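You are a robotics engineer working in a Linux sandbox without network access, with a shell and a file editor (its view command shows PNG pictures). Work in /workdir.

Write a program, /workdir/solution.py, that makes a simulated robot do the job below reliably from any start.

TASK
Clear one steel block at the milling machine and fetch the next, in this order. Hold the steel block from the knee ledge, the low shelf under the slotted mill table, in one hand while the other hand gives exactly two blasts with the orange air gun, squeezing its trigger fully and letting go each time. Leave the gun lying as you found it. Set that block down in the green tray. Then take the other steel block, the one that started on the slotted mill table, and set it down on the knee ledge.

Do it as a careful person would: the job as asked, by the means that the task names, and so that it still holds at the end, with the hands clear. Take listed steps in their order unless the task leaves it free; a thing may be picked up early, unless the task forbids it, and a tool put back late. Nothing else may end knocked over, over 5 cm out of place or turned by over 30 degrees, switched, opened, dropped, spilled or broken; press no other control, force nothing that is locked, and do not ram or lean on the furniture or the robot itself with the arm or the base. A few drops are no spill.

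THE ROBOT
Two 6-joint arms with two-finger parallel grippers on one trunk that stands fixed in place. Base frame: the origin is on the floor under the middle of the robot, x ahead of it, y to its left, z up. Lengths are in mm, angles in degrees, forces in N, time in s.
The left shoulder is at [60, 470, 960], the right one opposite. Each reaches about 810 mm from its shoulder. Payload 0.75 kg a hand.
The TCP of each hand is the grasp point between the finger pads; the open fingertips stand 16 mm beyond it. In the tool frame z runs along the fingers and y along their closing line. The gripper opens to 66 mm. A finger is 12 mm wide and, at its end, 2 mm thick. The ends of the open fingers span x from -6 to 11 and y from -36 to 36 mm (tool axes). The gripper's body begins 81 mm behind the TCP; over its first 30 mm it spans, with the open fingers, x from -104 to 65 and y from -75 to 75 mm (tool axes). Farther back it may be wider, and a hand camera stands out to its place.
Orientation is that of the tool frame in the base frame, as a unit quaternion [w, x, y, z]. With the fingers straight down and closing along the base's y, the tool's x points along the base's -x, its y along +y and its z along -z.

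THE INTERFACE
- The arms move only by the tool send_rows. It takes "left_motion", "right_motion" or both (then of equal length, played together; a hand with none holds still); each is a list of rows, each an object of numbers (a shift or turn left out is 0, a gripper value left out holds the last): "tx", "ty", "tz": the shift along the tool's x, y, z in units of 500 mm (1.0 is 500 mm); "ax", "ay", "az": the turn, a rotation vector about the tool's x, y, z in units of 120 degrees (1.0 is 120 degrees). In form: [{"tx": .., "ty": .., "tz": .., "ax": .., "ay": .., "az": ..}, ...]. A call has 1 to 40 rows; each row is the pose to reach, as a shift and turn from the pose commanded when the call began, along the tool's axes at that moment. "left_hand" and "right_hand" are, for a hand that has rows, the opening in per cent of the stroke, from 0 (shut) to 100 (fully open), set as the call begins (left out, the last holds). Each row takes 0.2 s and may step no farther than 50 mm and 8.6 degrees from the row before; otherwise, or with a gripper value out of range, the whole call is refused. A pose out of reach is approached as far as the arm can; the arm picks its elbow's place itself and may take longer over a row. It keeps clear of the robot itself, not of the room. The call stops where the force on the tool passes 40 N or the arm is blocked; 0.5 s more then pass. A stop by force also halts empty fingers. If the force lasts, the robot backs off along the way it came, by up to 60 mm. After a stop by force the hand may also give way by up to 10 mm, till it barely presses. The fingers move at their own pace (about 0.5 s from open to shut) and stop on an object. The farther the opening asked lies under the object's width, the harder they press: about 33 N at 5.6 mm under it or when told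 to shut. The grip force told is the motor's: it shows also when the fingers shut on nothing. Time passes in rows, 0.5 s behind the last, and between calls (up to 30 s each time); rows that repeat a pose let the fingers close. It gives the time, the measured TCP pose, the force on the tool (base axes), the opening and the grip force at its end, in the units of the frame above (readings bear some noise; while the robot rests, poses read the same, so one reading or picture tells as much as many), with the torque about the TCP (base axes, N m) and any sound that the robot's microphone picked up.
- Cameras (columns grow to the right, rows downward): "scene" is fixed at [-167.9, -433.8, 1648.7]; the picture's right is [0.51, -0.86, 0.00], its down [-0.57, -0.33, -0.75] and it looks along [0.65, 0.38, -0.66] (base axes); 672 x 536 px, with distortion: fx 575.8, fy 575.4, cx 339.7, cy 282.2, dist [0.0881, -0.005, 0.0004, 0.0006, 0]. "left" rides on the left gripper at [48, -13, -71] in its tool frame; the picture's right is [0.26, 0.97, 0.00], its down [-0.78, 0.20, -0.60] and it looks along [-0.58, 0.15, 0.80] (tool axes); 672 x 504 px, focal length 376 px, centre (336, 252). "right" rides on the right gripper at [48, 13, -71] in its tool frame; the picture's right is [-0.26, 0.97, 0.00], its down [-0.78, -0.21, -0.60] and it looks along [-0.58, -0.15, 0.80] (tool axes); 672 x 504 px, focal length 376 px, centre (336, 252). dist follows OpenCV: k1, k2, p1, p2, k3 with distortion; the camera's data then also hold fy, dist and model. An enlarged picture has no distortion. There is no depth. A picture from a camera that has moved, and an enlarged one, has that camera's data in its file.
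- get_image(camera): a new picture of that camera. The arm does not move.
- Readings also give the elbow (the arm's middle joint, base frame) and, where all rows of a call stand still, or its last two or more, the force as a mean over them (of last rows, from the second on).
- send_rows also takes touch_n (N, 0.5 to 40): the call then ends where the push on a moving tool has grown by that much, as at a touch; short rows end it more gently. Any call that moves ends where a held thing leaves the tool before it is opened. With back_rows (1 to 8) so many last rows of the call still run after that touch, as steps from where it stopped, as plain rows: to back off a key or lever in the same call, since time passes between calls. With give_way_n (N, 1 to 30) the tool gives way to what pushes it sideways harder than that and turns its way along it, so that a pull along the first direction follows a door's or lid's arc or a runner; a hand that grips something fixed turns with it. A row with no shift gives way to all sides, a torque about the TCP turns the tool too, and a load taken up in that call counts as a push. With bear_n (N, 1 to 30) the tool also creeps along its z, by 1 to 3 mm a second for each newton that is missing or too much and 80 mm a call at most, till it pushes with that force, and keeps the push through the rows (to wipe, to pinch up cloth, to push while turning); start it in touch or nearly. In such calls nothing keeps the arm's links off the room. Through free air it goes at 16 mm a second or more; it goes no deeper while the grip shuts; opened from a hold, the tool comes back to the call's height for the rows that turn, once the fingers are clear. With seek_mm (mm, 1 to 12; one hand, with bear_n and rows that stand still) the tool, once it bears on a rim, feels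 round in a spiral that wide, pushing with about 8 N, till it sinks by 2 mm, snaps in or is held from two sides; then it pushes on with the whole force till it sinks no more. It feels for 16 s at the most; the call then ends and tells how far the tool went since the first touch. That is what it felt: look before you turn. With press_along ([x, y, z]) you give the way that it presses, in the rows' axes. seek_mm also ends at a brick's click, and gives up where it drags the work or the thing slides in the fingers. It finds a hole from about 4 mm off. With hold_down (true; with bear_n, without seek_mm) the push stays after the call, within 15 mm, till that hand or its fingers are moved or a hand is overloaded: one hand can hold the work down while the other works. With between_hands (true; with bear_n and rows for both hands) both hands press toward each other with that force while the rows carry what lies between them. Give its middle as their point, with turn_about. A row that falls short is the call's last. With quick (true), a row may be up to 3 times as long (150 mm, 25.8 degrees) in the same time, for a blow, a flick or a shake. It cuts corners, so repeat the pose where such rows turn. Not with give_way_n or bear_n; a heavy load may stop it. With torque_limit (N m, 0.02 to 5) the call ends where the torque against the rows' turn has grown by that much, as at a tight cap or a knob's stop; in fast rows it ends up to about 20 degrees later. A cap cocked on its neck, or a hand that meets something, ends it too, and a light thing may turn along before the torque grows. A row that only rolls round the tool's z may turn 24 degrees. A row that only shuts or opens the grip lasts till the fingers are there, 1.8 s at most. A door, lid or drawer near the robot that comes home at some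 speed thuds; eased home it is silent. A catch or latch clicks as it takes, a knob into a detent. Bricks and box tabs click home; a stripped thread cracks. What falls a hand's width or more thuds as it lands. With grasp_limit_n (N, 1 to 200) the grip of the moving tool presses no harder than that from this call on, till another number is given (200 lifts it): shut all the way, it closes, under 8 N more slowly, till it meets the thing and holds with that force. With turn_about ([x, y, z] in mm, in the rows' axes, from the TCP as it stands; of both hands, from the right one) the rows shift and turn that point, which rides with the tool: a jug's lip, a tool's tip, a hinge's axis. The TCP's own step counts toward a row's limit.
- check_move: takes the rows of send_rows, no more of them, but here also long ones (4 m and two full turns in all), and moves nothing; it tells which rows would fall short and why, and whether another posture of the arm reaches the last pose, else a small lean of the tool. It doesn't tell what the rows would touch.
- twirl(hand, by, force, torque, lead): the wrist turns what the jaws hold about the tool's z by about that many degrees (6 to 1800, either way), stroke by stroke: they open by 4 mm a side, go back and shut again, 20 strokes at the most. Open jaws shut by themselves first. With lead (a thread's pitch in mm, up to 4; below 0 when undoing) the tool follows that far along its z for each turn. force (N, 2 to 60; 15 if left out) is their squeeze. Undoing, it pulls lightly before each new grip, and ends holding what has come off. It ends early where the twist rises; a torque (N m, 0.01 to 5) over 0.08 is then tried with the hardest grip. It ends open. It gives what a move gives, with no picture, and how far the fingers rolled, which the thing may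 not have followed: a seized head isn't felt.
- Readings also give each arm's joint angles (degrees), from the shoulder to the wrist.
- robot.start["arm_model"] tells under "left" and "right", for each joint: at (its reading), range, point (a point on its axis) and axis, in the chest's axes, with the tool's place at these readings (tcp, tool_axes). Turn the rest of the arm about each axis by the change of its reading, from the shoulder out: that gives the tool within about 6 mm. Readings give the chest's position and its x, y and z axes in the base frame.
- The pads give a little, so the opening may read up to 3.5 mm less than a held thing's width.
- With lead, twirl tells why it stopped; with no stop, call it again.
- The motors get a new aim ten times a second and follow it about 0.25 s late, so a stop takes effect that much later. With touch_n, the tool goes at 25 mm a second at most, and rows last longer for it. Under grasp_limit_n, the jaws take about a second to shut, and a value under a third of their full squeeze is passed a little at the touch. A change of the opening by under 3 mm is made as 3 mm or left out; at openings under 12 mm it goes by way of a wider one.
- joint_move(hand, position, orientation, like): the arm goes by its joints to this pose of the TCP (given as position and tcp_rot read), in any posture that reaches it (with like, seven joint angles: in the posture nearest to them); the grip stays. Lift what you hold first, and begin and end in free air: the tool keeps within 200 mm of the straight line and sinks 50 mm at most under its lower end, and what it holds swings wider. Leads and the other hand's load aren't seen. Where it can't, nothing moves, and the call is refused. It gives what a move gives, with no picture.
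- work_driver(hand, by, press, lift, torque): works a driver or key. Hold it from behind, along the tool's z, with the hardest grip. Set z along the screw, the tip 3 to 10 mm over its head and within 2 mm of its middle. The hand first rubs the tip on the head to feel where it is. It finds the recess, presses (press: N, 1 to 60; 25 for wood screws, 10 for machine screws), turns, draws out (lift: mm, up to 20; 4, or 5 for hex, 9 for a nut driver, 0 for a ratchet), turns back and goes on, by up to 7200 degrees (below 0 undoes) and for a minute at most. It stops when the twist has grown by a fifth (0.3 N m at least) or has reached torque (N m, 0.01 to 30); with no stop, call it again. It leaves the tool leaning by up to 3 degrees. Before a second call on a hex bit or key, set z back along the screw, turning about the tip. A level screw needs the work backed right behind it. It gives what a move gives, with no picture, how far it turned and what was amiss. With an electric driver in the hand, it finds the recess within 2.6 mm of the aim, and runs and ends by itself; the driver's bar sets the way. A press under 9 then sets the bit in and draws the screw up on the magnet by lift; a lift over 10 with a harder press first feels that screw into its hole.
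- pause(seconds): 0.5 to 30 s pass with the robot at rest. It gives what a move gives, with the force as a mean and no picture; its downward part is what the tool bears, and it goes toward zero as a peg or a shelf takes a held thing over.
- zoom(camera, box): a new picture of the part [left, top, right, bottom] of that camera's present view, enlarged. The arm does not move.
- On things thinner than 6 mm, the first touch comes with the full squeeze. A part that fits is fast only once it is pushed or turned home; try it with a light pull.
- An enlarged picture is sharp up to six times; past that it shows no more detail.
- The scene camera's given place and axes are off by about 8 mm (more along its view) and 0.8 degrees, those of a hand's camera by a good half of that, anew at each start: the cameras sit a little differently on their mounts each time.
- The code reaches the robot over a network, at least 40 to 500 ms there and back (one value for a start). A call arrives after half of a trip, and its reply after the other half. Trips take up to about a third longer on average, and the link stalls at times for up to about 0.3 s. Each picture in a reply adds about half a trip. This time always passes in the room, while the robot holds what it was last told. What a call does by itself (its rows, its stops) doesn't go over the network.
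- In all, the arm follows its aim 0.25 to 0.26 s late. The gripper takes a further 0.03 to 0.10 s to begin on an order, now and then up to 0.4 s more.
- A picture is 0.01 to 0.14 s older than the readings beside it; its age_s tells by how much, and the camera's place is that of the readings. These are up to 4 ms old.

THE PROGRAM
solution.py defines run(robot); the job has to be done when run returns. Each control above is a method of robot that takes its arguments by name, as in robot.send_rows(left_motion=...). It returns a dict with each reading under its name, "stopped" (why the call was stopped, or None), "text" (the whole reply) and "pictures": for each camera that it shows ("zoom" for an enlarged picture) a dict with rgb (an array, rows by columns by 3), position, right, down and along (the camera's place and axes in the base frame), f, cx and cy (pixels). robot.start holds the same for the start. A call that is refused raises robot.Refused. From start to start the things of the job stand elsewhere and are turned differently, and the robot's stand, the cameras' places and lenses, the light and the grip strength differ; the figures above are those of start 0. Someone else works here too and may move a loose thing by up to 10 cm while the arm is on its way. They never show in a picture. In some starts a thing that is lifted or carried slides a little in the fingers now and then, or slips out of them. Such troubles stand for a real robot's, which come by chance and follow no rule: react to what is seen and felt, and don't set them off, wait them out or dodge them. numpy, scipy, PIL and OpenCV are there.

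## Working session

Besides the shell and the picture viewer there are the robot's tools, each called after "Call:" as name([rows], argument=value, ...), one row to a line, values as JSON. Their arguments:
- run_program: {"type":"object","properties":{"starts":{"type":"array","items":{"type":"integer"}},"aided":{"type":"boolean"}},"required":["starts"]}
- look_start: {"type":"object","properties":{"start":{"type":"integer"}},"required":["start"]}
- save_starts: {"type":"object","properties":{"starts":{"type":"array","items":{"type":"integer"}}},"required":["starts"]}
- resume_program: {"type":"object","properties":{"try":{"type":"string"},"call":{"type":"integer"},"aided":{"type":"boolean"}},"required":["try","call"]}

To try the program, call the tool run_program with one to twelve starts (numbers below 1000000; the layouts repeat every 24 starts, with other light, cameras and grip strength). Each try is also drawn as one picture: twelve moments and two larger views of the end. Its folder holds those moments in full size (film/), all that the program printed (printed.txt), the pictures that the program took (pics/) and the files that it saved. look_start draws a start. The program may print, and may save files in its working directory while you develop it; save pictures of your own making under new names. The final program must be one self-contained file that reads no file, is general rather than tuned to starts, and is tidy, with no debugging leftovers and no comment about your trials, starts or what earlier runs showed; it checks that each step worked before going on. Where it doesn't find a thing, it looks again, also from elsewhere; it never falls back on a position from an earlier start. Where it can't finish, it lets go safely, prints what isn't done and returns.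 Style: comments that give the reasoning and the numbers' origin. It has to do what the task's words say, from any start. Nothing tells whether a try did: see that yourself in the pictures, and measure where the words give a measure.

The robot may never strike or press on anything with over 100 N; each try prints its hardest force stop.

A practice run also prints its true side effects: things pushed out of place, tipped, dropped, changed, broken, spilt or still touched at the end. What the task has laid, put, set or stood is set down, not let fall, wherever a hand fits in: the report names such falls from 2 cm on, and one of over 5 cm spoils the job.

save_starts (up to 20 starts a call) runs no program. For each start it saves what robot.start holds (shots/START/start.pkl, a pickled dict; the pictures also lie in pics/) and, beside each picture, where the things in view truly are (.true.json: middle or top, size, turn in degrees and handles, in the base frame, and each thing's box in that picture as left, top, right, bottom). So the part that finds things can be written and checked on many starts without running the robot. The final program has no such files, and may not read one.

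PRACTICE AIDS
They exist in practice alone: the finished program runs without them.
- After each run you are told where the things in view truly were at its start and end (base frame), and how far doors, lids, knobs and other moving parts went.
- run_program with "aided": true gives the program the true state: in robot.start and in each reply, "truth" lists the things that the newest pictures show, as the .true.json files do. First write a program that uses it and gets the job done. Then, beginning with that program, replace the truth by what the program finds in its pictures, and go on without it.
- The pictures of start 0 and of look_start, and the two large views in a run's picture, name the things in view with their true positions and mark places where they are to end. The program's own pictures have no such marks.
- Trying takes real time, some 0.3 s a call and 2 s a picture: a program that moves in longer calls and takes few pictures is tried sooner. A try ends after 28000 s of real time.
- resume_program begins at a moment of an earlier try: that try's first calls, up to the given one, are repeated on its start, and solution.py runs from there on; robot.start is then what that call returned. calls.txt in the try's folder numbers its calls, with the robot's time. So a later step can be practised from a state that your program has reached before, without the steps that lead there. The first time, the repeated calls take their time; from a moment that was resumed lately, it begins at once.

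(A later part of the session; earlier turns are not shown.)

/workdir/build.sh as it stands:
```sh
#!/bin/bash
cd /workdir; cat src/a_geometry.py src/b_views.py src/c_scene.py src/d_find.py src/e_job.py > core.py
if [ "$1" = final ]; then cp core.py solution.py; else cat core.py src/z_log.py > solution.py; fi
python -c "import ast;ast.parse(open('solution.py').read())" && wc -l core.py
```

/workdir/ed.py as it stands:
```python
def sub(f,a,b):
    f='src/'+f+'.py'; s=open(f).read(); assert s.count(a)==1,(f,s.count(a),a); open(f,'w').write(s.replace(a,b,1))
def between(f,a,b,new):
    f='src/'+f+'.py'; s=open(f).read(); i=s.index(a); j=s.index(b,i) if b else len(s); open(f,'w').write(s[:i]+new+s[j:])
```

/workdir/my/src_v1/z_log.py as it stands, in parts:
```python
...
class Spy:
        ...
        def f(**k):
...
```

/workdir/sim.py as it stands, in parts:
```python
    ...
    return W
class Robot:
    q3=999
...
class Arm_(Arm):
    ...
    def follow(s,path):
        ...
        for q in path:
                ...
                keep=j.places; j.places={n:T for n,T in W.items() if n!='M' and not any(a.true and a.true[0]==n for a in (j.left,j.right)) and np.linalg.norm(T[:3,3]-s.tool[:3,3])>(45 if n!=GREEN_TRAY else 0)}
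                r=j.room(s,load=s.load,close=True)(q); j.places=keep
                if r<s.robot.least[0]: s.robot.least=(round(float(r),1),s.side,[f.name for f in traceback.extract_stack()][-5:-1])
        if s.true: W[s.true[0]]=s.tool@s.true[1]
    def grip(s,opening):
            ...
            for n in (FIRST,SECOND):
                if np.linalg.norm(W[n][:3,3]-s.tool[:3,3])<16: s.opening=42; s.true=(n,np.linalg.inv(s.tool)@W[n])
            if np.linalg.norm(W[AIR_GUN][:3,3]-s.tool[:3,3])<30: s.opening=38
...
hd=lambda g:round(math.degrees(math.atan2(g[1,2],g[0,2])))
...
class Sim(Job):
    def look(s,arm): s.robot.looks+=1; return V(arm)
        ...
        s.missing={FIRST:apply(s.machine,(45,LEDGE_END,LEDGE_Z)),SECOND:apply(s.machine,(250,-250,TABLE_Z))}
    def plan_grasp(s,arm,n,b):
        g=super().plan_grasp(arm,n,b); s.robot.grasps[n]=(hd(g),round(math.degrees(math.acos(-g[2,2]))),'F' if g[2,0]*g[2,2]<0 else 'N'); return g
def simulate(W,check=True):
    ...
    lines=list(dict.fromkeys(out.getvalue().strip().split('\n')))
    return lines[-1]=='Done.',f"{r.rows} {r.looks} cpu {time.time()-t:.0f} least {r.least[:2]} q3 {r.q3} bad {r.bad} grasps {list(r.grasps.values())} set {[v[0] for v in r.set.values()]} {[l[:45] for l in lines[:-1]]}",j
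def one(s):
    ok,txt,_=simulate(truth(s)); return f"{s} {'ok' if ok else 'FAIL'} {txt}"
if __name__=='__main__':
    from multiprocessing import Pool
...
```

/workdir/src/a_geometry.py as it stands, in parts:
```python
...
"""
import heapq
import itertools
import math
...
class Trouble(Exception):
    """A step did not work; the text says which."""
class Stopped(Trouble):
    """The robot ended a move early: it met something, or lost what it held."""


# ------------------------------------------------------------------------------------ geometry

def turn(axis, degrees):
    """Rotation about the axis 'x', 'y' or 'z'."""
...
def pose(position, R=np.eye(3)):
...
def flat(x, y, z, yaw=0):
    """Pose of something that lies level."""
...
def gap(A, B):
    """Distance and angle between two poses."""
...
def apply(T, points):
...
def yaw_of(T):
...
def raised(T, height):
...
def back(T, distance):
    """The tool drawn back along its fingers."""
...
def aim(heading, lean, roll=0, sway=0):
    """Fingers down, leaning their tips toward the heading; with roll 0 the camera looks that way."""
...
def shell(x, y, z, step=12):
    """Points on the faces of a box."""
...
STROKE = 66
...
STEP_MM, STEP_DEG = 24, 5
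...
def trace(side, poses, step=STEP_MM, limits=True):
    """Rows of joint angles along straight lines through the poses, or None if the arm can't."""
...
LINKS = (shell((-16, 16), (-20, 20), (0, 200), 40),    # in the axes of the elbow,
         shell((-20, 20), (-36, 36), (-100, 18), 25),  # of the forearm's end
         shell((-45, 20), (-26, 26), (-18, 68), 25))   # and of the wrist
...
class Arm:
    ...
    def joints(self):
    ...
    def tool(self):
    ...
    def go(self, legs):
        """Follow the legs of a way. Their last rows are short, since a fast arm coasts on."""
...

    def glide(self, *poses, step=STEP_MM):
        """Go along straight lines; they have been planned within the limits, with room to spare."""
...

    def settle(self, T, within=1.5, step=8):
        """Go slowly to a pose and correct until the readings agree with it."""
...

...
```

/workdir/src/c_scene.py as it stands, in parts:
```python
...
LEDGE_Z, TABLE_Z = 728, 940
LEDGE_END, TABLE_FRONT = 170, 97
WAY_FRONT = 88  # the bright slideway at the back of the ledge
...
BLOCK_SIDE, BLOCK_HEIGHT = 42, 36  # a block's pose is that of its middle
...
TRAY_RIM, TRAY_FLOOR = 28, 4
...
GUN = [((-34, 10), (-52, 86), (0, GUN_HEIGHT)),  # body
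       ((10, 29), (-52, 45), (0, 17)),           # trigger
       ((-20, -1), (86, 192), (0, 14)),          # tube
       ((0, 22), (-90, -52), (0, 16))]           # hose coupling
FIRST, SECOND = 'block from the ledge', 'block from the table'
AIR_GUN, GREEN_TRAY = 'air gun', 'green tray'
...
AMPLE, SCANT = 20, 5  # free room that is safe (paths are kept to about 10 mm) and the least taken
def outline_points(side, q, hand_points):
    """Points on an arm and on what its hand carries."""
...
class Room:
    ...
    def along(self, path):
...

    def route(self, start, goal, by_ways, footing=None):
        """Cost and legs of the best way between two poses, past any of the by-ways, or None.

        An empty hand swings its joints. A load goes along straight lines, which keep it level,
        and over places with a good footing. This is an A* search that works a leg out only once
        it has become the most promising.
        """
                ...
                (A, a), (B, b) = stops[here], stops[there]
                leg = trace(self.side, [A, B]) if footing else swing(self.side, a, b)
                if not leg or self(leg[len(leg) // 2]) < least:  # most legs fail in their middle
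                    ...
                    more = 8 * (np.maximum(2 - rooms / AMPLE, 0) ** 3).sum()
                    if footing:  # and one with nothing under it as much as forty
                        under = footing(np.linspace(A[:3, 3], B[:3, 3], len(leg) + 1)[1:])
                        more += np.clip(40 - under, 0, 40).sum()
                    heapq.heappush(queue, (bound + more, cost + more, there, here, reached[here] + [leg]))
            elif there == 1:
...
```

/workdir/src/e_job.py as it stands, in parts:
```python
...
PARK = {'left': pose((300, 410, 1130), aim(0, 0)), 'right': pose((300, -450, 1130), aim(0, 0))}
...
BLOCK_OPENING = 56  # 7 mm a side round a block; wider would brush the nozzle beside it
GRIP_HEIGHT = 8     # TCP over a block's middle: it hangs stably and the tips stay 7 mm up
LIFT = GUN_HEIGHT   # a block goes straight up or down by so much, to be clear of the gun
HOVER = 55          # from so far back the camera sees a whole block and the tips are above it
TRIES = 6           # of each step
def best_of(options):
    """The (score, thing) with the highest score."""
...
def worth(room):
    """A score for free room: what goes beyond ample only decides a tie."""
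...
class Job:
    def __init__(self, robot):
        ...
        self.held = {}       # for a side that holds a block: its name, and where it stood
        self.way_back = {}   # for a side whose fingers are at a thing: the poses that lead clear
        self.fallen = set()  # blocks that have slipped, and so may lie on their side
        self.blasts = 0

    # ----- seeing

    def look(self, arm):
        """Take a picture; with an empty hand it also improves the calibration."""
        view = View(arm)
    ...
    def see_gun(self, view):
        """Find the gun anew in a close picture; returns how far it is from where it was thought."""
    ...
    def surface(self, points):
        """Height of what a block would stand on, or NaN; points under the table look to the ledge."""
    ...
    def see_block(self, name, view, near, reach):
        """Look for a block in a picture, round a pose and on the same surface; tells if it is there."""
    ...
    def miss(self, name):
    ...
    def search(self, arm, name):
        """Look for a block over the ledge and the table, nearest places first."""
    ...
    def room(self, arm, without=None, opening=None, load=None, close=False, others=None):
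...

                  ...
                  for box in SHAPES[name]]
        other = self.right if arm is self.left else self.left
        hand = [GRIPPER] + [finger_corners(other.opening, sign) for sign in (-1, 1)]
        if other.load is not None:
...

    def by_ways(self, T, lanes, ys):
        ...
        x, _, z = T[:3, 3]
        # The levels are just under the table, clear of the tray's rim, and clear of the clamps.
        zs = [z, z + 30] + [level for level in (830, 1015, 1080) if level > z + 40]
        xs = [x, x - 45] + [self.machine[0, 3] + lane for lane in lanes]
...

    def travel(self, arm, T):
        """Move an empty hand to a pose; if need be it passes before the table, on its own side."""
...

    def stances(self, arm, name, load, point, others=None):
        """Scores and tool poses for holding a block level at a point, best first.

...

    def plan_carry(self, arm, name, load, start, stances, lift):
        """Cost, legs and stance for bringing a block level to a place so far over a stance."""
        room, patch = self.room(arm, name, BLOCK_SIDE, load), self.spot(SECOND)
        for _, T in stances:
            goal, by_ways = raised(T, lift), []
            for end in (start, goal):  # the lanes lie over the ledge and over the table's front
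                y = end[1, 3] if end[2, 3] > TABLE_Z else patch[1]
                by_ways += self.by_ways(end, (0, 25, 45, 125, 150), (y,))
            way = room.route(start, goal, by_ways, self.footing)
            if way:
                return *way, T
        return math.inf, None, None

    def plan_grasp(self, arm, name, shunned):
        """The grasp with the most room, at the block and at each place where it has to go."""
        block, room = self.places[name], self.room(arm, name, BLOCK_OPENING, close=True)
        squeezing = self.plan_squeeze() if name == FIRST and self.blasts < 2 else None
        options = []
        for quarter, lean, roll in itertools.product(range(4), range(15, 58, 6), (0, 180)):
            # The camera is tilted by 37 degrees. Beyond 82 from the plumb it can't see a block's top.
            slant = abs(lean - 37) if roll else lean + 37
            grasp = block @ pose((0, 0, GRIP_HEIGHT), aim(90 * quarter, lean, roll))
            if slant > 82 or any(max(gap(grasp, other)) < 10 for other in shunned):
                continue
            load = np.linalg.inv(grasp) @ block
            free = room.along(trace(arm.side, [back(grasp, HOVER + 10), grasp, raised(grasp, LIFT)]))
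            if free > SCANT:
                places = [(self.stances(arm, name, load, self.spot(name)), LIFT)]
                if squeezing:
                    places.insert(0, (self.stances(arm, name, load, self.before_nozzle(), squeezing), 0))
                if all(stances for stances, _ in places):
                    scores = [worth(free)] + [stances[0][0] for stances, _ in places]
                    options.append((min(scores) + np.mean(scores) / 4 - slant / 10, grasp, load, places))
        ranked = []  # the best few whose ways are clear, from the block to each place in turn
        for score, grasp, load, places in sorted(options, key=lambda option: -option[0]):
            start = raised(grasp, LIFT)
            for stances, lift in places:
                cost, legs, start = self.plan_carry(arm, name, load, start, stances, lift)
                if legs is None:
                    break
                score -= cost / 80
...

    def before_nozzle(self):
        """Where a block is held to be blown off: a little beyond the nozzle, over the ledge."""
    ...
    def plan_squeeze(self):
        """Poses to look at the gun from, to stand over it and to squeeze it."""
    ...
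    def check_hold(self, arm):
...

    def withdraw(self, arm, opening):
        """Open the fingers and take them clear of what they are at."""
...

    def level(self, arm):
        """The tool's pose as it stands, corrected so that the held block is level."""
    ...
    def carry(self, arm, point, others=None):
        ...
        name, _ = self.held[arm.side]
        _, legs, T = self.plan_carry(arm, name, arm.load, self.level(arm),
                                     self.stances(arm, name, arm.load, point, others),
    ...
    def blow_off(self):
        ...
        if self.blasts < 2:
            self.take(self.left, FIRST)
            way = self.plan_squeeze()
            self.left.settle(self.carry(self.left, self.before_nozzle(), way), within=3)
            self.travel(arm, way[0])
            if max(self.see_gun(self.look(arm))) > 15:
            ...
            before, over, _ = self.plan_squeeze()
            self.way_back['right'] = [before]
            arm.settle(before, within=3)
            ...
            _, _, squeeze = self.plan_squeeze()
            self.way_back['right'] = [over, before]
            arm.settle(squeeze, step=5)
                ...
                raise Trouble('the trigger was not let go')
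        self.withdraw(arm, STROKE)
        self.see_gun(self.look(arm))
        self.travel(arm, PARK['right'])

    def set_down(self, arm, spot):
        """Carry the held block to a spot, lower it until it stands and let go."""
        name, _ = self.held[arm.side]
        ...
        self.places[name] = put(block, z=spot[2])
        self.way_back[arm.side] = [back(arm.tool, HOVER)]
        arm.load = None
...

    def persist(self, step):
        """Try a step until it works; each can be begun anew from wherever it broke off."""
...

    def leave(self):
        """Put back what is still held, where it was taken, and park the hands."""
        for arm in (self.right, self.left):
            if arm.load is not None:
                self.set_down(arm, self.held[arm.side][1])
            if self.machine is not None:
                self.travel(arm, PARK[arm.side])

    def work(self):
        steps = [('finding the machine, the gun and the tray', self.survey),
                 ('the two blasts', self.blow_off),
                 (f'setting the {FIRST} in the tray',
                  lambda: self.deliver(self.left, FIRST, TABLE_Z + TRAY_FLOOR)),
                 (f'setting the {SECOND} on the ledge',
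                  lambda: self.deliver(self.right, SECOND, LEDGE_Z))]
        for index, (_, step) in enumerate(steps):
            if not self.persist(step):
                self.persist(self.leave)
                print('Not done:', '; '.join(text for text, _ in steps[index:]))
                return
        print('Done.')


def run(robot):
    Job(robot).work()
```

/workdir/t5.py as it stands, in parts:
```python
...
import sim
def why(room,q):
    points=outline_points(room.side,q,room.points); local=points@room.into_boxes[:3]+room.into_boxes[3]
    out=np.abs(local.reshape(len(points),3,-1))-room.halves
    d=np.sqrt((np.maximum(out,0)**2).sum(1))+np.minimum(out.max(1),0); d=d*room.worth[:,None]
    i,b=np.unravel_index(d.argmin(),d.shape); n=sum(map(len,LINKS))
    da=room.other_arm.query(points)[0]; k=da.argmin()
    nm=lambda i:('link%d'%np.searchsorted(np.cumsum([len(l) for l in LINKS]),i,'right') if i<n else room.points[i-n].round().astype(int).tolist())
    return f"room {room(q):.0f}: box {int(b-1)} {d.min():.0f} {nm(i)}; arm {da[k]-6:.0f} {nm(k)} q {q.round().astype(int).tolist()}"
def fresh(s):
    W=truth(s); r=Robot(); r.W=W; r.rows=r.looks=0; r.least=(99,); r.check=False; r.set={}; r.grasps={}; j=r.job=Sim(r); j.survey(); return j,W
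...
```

```bash
cd /workdir && cp -r src my/src_v2 && cat > m_.py <<'E'
from ed import *
sub('a_geometry','''    """The robot ended a move early: it met something, or lost what it held."""
''','''    """The robot ended a move early: it met something, or lost what it held."""


class OutOfReach(Trouble):
    """One arm has no way to take a block; the other may have."""
''')
sub('a_geometry','import heapq\n','import functools\nimport heapq\n')
between('a_geometry',"    def glide(self, *poses","    def settle(",'''    def glide(self, T, step=STEP_MM):
        """Go along a straight line; it has been planned within the limits, with room to spare."""
        path = trace(self.side, [self.tool, T], step, limits=False)
        if path is None:
            raise Trouble(f'the {self.side} arm cannot reach a pose')
        self.follow(path)

''')
sub('e_job',"self.way_back = {}   # for a side whose fingers are at a thing: the poses that lead clear","self.way_back = {}   # for a side whose fingers are at a thing: opening and poses to get clear")
sub('e_job','''        self.blasts = 0

''','''        self.blasts = 0

    def other(self, arm):
        return self.right if arm is self.left else self.left

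''')
sub('e_job',"other = self.right if arm is self.left else self.left\n        hand","other = self.other(arm)\n        hand")
sub('e_job',"for level in (830, 1015, 1080)","for level in (830, 992, 1015, 1080)")
sub('e_job',"# The levels are just under the table, clear of the tray's rim, and clear of the clamps.","# The levels are under the table, just over it, and over the tray's rim and the clamps.")
sub('e_job','''    def stances(self, arm, name''','''    def park(self, arm):
        if gap(arm.tool, PARK[arm.side])[0] > 40:
            self.travel(arm, PARK[arm.side])

    def stances(self, arm, name''')
between('e_job',"    def plan_carry(","    def before_nozzle(",'''    def plan_carry(self, arm, name, load, start, stances, lift):
        """Cost, legs and stance for bringing a block level to a place so far over a stance."""
        room, patch = self.room(arm, name, BLOCK_SIDE, load), self.ledge_spot()
        for _, T in stances:
            goal, by_ways = raised(T, lift), []
            for end in (start, goal):  # the lanes lie over the ledge and over the table's front
                y = end[1, 3] if end[2, 3] > TABLE_Z else patch[1]
                by_ways += self.by_ways(end, (0, 25, 45, 125, 150), (y,))
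            way = room.route(start, goal, by_ways, self.risk)
            if way:
                return *way, T
        return math.inf, None, None

    def plan_grasp(self, arm, name, stops, shunned):
        """Tool pose, load and opening of the grasp with the most room at the block and at its stops.

        A stop is a point, with the other hand's poses if the block is only to be held there.
        """
        @functools.cache
        def hold(lean, roll):
            load = np.linalg.inv(pose((0, 0, GRIP_HEIGHT), aim(0, lean, roll)))
            return load, [(self.stances(arm, name, load, point, others), 0 if others else LIFT)
                          for point, others in stops]

        options = []
        # Closing fingers square a block up, so wide open they may come in askew by 15 degrees.
        for skew, opening in ((0, BLOCK_OPENING), (-15, STROKE), (15, STROKE)):
            room = self.room(arm, name, opening, close=True)
            for heading, lean, roll in itertools.product(range(0, 360, 90), range(15, 58, 6), (0, 180)):
                grasp = self.places[name] @ pose((0, 0, GRIP_HEIGHT), aim(heading + skew, lean, roll))
                # The camera is tilted by 37 degrees. Beyond 82 from the plumb it can't see a top face.
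                slant = abs(lean - 37) if roll else lean + 37
                if slant > 82 or any(max(gap(grasp, other)) < 10 for other in shunned):
                    continue
                free = room.along(trace(arm.side, [back(grasp, HOVER + 10), grasp, raised(grasp, LIFT)]))
                if free > SCANT and all(stances for stances, _ in hold(lean, roll)[1]):
                    load, places = hold(lean, roll)
                    scores = [worth(free)] + [stances[0][0] for stances, _ in places]
                    score = min(scores) + np.mean(scores) / 4 - slant / 10 - abs(skew) / 3
                    options.append((score, (grasp, load, opening), places))
        ranked = []  # the best few whose ways are clear, from the block to each stop in turn
        for score, grasp, places in sorted(options, key=lambda option: -option[0])[:12]:
            start, load = raised(grasp[0], LIFT), grasp[1]
            for stances, lift in places:
                cost, legs, start = self.plan_carry(arm, name, load, start, stances, lift)
                if legs is None:
                    break
                score -= cost / 80
            else:
                ranked.append((score, grasp))
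            if len(ranked) == 3:
                break
        if not ranked:
            raise OutOfReach(f'the {arm.side} hand has no clear grasp for the {name}')
        return best_of(ranked)[1]

    def footing(self, points):
        """How far from an edge or from the gun a block would stand under each of these points."""
        x, y, z = apply(np.linalg.inv(self.machine), points).T
        gun = apply(self.places[AIR_GUN], np.vstack([shell(*box, 6) for box in GUN]))
        to_gun = cKDTree(gun[:, :2]).query(points[:, :2])[0]
        ledge = np.min([x, WAY_FRONT - x, LEDGE_END - np.abs(y), to_gun], 0)
        return np.where((z > TABLE_Z) & (x > TABLE_FRONT), x - TABLE_FRONT, ledge)

    def risk(self, points):
        """What carrying a block at each point costs, in rows of detour: it goes low, over a footing."""
        height = points[:, 2] - np.nan_to_num(self.surface(points), nan=LEDGE_Z)
        return np.clip(40 - self.footing(points), 0, 40) + height / 10

    def tray_spot(self):
        """Where the middle of a block belongs in the tray."""
        return apply(self.places[GREEN_TRAY], (0, 0, TRAY_FLOOR + BLOCK_HEIGHT / 2))

    def ledge_spot(self):
        """Where it belongs on the ledge: on the widest free patch."""
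        x, y = np.mgrid[0:WAY_FRONT:2, -LEDGE_END:LEDGE_END:2].reshape(2, -1)
        points = apply(self.machine, np.c_[x, y, np.full(len(x), LEDGE_Z + BLOCK_HEIGHT / 2)])
        # Among equally good places it takes the one in line with the ledge's middle.
        return points[(self.footing(points) - np.abs(x - WAY_FRONT / 2) / 50).argmax()]

''')
sub('c_scene',"def route(self, start, goal, by_ways, footing=None):","def route(self, start, goal, by_ways, risk=None):")
sub('c_scene','''An empty hand swings its joints. A load goes along straight lines, which keep it level,
        and over places with a good footing. This is an A* search that works a leg out only once
        it has become the most promising.''','''An empty hand swings its joints. A load goes along straight lines, which keep it level,
        and the risk of each place adds to the cost. This is an A* search that works a leg out
        only once it has become the most promising.''')
sub('c_scene',"if footing else swing","if risk else swing")
between('c_scene',"                    if footing:  # and one","                    heapq.heappush(queue, (bound + more",'''                    if risk:
                        more += risk(np.linspace(A[:3, 3], B[:3, 3], len(leg) + 1)[1:]).sum()
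''')
between('e_job',"    def withdraw(","    def level(",'''    def withdraw(self, arm):
        """Open the fingers and take them clear of what they are at, if anything."""
        if arm.side in self.way_back:
            opening, poses = self.way_back[arm.side]
            arm.grip(opening)
            for T in poses:
                arm.settle(T, within=4)
            del self.way_back[arm.side]

    def take(self, arm, name, stops):
        """Pick a block up so that it can go to those stops, unless the hand has it already."""
        self.park(self.other(arm))
        if arm.load is not None:
            return self.check_hold(arm)
        arm.grip(BLOCK_OPENING)
        # It may have been moved while the hand was on its way, so the last look is from close by.
        blind = []  # grasps from which it was not seen
        for _ in range(TRIES):
            if name in self.missing:
                self.search(arm, name)
            planned = self.places[name]
            grasp, load, opening = self.plan_grasp(arm, name, stops, blind)
            if abs(arm.opening - opening) > 3:
                arm.grip(opening)
            self.travel(arm, back(grasp, HOVER))
            if not self.see_block(name, self.look(arm), planned, 15):
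                self.miss(name)
                blind.append(grasp)
            elif max(gap(planned, self.places[name])) < 7:
                break
        else:
            raise Trouble(f'the {name} is not seen from close by')
        grasp = self.places[name] @ np.linalg.inv(planned) @ grasp
        self.way_back[arm.side] = opening, [back(grasp, HOVER)]
        arm.settle(back(grasp, 40), within=2)
        arm.settle(grasp, within=2)
        arm.grip(0)
        arm.load = np.linalg.inv(arm.tool) @ grasp @ load
        self.held[arm.side] = name, self.places.pop(name)[:3, 3]
        self.check_hold(arm)
        del self.way_back[arm.side]
        arm.settle(raised(grasp, LIFT), within=4)
        self.check_hold(arm)

    def take_first(self, stop):
        """Get the first block into the left hand; the right one brings it out if need be."""
        stops = [stop, (self.tray_spot(), None)] if stop else [(self.tray_spot(), None)]
        if self.right.load is None:
            try:
                return self.take(self.left, FIRST, stops)
            except OutOfReach as trouble:
                print(trouble)
        self.take(self.right, FIRST, [(self.ledge_spot(), None)])
        self.set_down(self.right, self.ledge_spot())
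        self.take(self.left, FIRST, stops)

''')
sub('e_job','''            self.take(self.left, FIRST)
            way = self.plan_squeeze()
''','''            way = self.plan_squeeze()
            self.take_first((self.before_nozzle(), way))
''')
sub('e_job',"self.way_back['right'] = [before]","self.way_back['right'] = STROKE, [before]")
sub('e_job',"self.way_back['right'] = [over, before]","self.way_back['right'] = STROKE, [over, before]")
sub('e_job','''        self.withdraw(arm, STROKE)
        self.see_gun(self.look(arm))
        self.travel(arm, PARK['right'])
''','''        self.withdraw(arm)
        self.see_gun(self.look(arm))
''')
sub('e_job','"""Carry the held block to a spot, lower it until it stands and let go."""','"""Carry the held block to a spot, lower it until it stands, let go and see it stand."""')
between('e_job',"        self.way_back[arm.side] = [back(arm.tool, HOVER)]","    def persist(",'''        self.way_back[arm.side] = BLOCK_OPENING, [back(arm.tool, HOVER)]
        arm.load = None
        del self.held[arm.side]
        self.withdraw(arm)
        if not self.see_block(name, self.look(arm), self.places[name], 25):
            self.miss(name)
            self.search(arm, name)
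        if self.surface(self.places[name][:3, 3]) != self.surface(spot):
            raise Trouble(f'the {name} does not stand where it was set')

    def deliver_first(self):
        self.take_first(None)
        self.set_down(self.left, self.tray_spot())

    def deliver_second(self):
        """Bring the second block to the ledge, with the left hand if the right one can't."""
        arm, stops = self.right if self.left.load is None else self.left, [(self.ledge_spot(), None)]
        try:
            self.take(arm, SECOND, stops)
        except OutOfReach as trouble:
            print(trouble)
            arm = self.other(arm)
            self.take(arm, SECOND, stops)
        self.set_down(arm, self.ledge_spot())

    def recover(self):
        """After trouble: note what has slipped, and bring the empty hands clear, the right first."""
        for arm in (self.right, self.left):
            try:
                self.check_hold(arm)
            except Trouble as trouble:
                print(trouble)
            if arm.load is None:
                self.withdraw(arm)

''')
between('e_job',"    def leave(self):","def run(robot):",'''    def leave(self):
        """Put back what is still held, where it was taken, and bring the hands clear."""
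        for arm in (self.right, self.left):
            if arm.load is not None:
                self.set_down(arm, self.held[arm.side][1])
            if self.machine is not None:
                self.park(arm)

    def work(self):
        steps = [('finding the machine, the gun and the tray', self.survey),
                 ('the two blasts', self.blow_off),
                 (f'setting the {FIRST} in the tray', self.deliver_first),
                 (f'setting the {SECOND} on the ledge', self.deliver_second)]
        while steps and self.persist(steps[0][1]):
            del steps[0]
        undone = [text for text, _ in steps]
        if not self.persist(self.leave):
            undone.append('bringing the hands clear')
        print('Not done: ' + '; '.join(undone) if undone else 'Done.')


''')
s=open('sim.py').read()
s=s.replace('''    def plan_grasp(s,arm,n,b):
        g=super().plan_grasp(arm,n,b); s.robot.grasps[n]=(hd(g),round(math.degrees(math.acos(-g[2,2]))),'F' if g[2,0]*g[2,2]<0 else 'N'); return g''','''    def plan_grasp(s,arm,n,st,b):
        r=super().plan_grasp(arm,n,st,b); g=r[0]; s.robot.grasps[n,arm.side]=arm.side[0]+str(hd(g))+'/'+str(round(math.degrees(math.acos(-g[2,2]))))+('F' if g[2,0]*g[2,2]<0 else 'N')+('s' if r[2]>60 else ''); return r''')
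s=s.replace("s.opening=42; s.true=(n,np.linalg.inv(s.tool)@W[n])","s.opening=42; W[n]=W[n]@flat(0,0,0,(hd(s.tool)-yaw_of(W[n])+45)%90-45); s.true=(n,np.linalg.inv(s.tool)@W[n])")
s=s.replace("grasps {list(r.grasps.values())}","{' '.join(r.grasps.values())}")
open('sim.py','w').write(s)
E
python m_.py && ./build.sh && (OMP_NUM_THREADS=1 timeout 1500 python sim.py > my/sim.txt 2>&1 &) ; sleep 570; cat my/sim.txt
```

```text
1275 core.py
0 ok 474 10 cpu 89 least (13.7, 'right') q3 60 bad [2, 6] l14/33F r-2/45Fs set [-10, 20] []
1 ok 498 10 cpu 65 least (4.1, 'right') q3 62 bad [3, 2] l-13/39F r5/39F set [-20, 20] []
2 ok 501 10 cpu 71 least (13.7, 'right') q3 60 bad [5, 5] l-31/51F r0/45Fs set [0, 20] []
3 ok 478 10 cpu 73 least (13.2, 'right') q3 60 bad [2, 6] l14/39F r8/33F set [-10, 20] []
4 ok 411 10 cpu 74 least (8.3, 'right') q3 63 bad [6, 5] l-5/51F r93/39F set [0, 70] []
5 ok 429 11 cpu 68 least (8.3, 'right') q3 62 bad [2, 7] l-16/45F r92/39F set [0, 70] []
6 ok 472 10 cpu 71 least (12.0, 'left') q3 60 bad [2, 6] l-21/39F r9/45F set [0, 20] []
7 ok 427 10 cpu 78 least (6.1, 'right') q3 63 bad [3, 2] l1/39Fs r35/39F set [-20, 70] []
8 ok 476 10 cpu 65 least (9.9, 'right') q3 62 bad [2, 6] l-2/39F r47/33F set [-20, 60] []
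9 ok 476 10 cpu 77 least (13.7, 'right') q3 60 bad [2, 6] l-3/45F r-31/45F set [0, 20] []
10 ok 428 12 cpu 71 least (8.3, 'right') q3 66 bad [5, 8] l-25/51F r60/39F set [0, 70] []
11 ok 475 10 cpu 88 least (13.7, 'right') q3 60 bad [2, 6] l14/33F r-8/45Fs set [-10, 20] []
12 ok 394 10 cpu 71 least (8.3, 'right') q3 65 bad [2, 9] l-1/39F r52/39F set [0, 70] []
13 ok 408 12 cpu 74 least (8.3, 'right') q3 66 bad [2, 8] l5/39F r44/39F set [0, 70] []
14 ok 452 11 cpu 64 least (13.7, 'right') q3 62 bad [2, 11] l4/45F r-76/39F set [-10, 20] []
```

```bash
cd /workdir && sleep 330; tail -n 9 my/sim.txt; python - <<'E'
s=open('sim.py').read()
s=s.replace("r=j.room(s,load=s.load,close=True)(q); j.places=keep","R=j.room(s,load=s.load,close=True); r=R(q); j.places=keep")
s=s.replace("s.robot.least=(round(float(r),1),s.side,[f.name for f in traceback.extract_stack()][-5:-1])","s.robot.least=(round(float(r),1),s.side[0]+' '+[f.name for f in traceback.extract_stack()][-4]+' '+why(R,q)+' at '+str(s.tool[:3,3].round().astype(int).tolist()))")
s=s.replace("class Robot:",'''def why(room,q):
    points=outline_points(room.side,q,room.points); local=points@room.into_boxes[:3]+room.into_boxes[3]
    out=np.abs(local.reshape(len(points),3,-1))-room.halves
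    d=np.sqrt((np.maximum(out,0)**2).sum(1))+np.minimum(out.max(1),0); d=d*room.weights[:,None]
    i,b=np.unravel_index(d.argmin(),d.shape); n=sum(map(len,LINKS))
    da=room.other_arm.query(points)[0]; k=da.argmin()
    nm=lambda i:('link%d'%np.searchsorted(np.cumsum([len(l) for l in LINKS]),i,'right') if i<n else room.points[i-n].round().astype(int).tolist())
    return f"box{int(b-1)} {d.min():.0f} {nm(i)} arm {da[k]-6:.0f} q3 {q[2]:.0f} q5 {q[4]:.0f}"
class Robot:''')
open('sim.py','w').write(s)
s=open('t5.py').read(); i=s.index('def why'); j=s.index('def fresh'); open('t5.py','w').write(s[:i]+s[j:s.index("if __name__")])
E
OMP_NUM_THREADS=1 python sim.py 1 7 12 0
```

```text
15 ok 404 10 cpu 91 least (8.3, 'right') q3 66 bad [2, 6] l26/39F r53/39F set [0, 70] []
16 ok 473 10 cpu 67 least (10.0, 'right') q3 57 bad [2, 5] l10/39F r-15/45F set [0, 20] []
17 ok 406 10 cpu 51 least (8.3, 'right') q3 65 bad [2, 6] l-23/51F r34/39Fs set [0, 70] []
18 ok 479 10 cpu 80 least (10.0, 'right') q3 57 bad [2, 5] l17/39F r-4/45Fs set [0, 20] []
19 ok 475 10 cpu 68 least (13.7, 'right') q3 60 bad [2, 6] l6/39F r-9/45F set [0, 20] []
20 ok 402 10 cpu 55 least (8.3, 'right') q3 66 bad [2, 6] l14/39F r25/39Fs set [0, 70] []
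21 ok 395 10 cpu 70 least (8.3, 'right') q3 65 bad [2, 6] l14/33F r72/39F set [-10, 70] []
22 ok 397 10 cpu 79 least (8.3, 'right') q3 66 bad [2, 5] l11/39F r45/39F set [0, 70] []
23 ok 439 11 cpu 72 least (8.3, 'right') q3 66 bad [2, 8] l-38/51Fs r81/39F set [0, 70] []
1 ok 498 10 cpu 53 least (4.1, 'r take box14 4 [19, -75, -97] arm 625 q3 86 q5 40 at [599, -316, 1009]') q3 62 bad [3, 2] l-13/39F r5/39F set [-20, 20] []
7 ok 427 10 cpu 68 least (6.1, 'r set_down box1 6 [19, 75, -97] arm 458 q3 103 q5 15 at [386, -38, 794]') q3 63 bad [3, 2] l1/39Fs r35/39F set [-20, 70] []
12 ok 394 10 cpu 66 least (8.3, 'r persist box3 8 [19, 75, -81] arm 400 q3 78 q5 16 at [392, 62, 754]') q3 65 bad [2, 9] l-1/39F r52/39F set [0, 70] []
0 ok 474 10 cpu 79 least (13.7, 'r blow_off box1 14 [19, -75, -97] arm 32 q3 76 q5 82 at [386, -164, 781]') q3 60 bad [2, 6] l14/33F r-2/45Fs set [-10, 20] []
```

```bash
cd /workdir && cat > t9.py <<'E'
from t5 import *
import sys
j,W=fresh(int(sys.argv[1])); j.places[SECOND]=W[SECOND]
oc=Sim.plan_carry
def pc(self,arm,name,load,start,stances,lift):
    t=time.time(); r=oc(self,arm,name,load,start,stances,lift)
    print('carry',hd(start),round(math.degrees(math.acos(-start[2,2]))),'F' if start[2,0]*start[2,2]<0 else 'N',[(round(a),hd(T)) for a,T in stances[:6]],'->',round(r[0]) if r[1] else None, hd(r[2]) if r[1] else None,[len(l) for l in r[1] or []],f'{time.time()-t:.1f}s')
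    return r
Sim.plan_carry=pc
g=j.plan_grasp(j.right,SECOND,[(j.ledge_spot(),None)],[])[0]; print(hd(g),j.ledge_spot())
for lean,roll in itertools.product((27,33,39,45,51,57),(180,0)):
    load=np.linalg.inv(pose((0,0,GRIP_HEIGHT),aim(0,lean,roll)))
    print(lean,roll,[(round(a),hd(T)) for a,T in j.stances(j.right,SECOND,load,j.ledge_spot())])
room=j.room(j.right,SECOND,56,close=True)
for h,lean in itertools.product(range(0,360,90),(39,45,51)):
    g=W[SECOND]@pose((0,0,8),aim(h,lean,180)); p=trace('right',[back(g,65),g,raised(g,22)])
    if p: print(hd(g),lean,why(room,min(p,key=room)))
E
OMP_NUM_THREADS=1 python t9.py 12
```

```text
carry -38 33 F [(15, 20), (11, 30), (8, 50), (8, 40), (8, 10)] -> 1204 20 [5, 18, 1] 2.9s
carry 52 33 F [(15, 20), (11, 30), (8, 50), (8, 40), (8, 10)] -> None None [] 4.3s
carry -38 39 F [(14, 20), (11, 30), (9, 70), (8, 10), (8, 50), (8, 40)] -> 1204 20 [5, 18, 1] 4.1s
carry 52 39 F [(14, 20), (11, 30), (9, 70), (8, 10), (8, 50), (8, 40)] -> 1076 70 [1, 16, 8, 2] 6.5s
52 [392.  62. 746.]
27 180 [(11, 30), (10, 20), (8, 50), (8, 40), (7, 10)]
27 0 [(10, 60), (8, 50), (6, 40)]
33 180 [(15, 20), (11, 30), (8, 50), (8, 40), (8, 10)]
33 0 [(10, 60), (8, 20), (8, 30), (8, 50), (8, 40), (6, 10)]
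39 180 [(14, 20), (11, 30), (9, 70), (8, 10), (8, 50), (8, 40)]
39 0 [(9, 70), (8, 50), (8, 40), (6, 30), (6, 20), (6, 10), (5, 60)]
45 180 [(13, 20), (11, 10), (11, 30), (8, 40), (6, 70)]
45 0 [(8, 40), (6, 70)]
51 180 [(9, 10), (9, 20), (9, 30), (8, 40), (7, 70), (7, 50)]
51 0 [(8, 40), (7, 50)]
57 180 []
57 0 [(8, 30), (8, 40), (7, 50)]
-38 39 box1 33 [-4, -28, 16] arm 520 q3 95 q5 63
-38 45 box1 31 [-14, -28, -21] arm 513 q3 98 q5 63
-38 51 box1 28 [-14, -28, -21] arm 510 q3 100 q5 64
52 39 box13 31 [-106, 21, -106] arm 650 q3 107 q5 41
52 45 box1 25 [-102, 21, -96] arm 656 q3 111 q5 38
52 51 box1 13 [-102, 21, -96] arm 662 q3 115 q5 37
```

```bash
cd /workdir && cat > m_.py <<'E'
from ed import *
sub('e_job','''        """Cost, legs and stance for bringing a block level to a place so far over a stance."""
        room, patch = self.room(arm, name, BLOCK_SIDE, load), self.ledge_spot()
        for _, T in stances:''','''        """Legs that bring a block level to a place so far over the best stance that it can get to.

        Also gives that stance, and the loss of score against the best one reached for nothing.
        """
        room, patch = self.room(arm, name, BLOCK_SIDE, load), self.ledge_spot()
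        for score, T in stances:''')
sub('e_job','''            if way:
                return *way, T
        return math.inf, None, None''','''            if way:  # a mm of room at the stance is worth 80 rows of the way
                return way[1], T, stances[0][0] - score + way[0] / 80
        return None, None, math.inf''')
sub('e_job','''                cost, legs, start = self.plan_carry(arm, name, load, start, stances, lift)
                if legs is None:
                    break
                score -= cost / 80''','''                legs, start, loss = self.plan_carry(arm, name, load, start, stances, lift)
                if legs is None:
                    break
                score -= loss''')
sub('e_job',"if len(ranked) == 3:","if len(ranked) == 4:")
sub('e_job',"_, legs, T = self.plan_carry(arm, name, arm.load","legs, T, _ = self.plan_carry(arm, name, arm.load")
E
python m_.py && ./build.sh && OMP_NUM_THREADS=1 python sim.py 12 4 17 21 23 7
```

```text
1278 core.py
12 ok 465 10 cpu 80 least (13.7, 'r blow_off box1 14 [19, -75, -97] arm 38 q3 76 q5 82 at [386, -164, 781]') q3 60 bad [2, 9] l-1/39F r-38/45F set [0, 20] []
4 ok 489 10 cpu 78 least (13.7, 'r blow_off box1 14 [19, -75, -97] arm 42 q3 76 q5 82 at [386, -164, 781]') q3 60 bad [6, 5] l-5/51F r3/45F set [0, 20] []
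17 ok 480 10 cpu 62 least (13.2, 'r withdraw box20 13 [-4, 31, 16] arm 344 q3 64 q5 41 at [388, 61, 761]') q3 62 bad [2, 20] l-23/51F r4/33Fs set [0, 20] []
21 ok 465 10 cpu 89 least (13.7, 'r blow_off box1 14 [19, -75, -97] arm 32 q3 76 q5 82 at [386, -164, 781]') q3 60 bad [2, 6] l14/33F r-18/45F set [-10, 20] []
23 ok 510 11 cpu 83 least (11.9, 'r take box13 12 [-14, 41, -21] arm 685 q3 105 q5 31 at [558, -409, 966]') q3 60 bad [2, 15] l-38/51Fs r-9/39F set [0, 20] []
7 ok 427 10 cpu 78 least (6.1, 'r set_down box1 6 [19, 75, -97] arm 458 q3 103 q5 15 at [386, -38, 794]') q3 63 bad [3, 2] l1/39Fs r35/39F set [-20, 70] []
```

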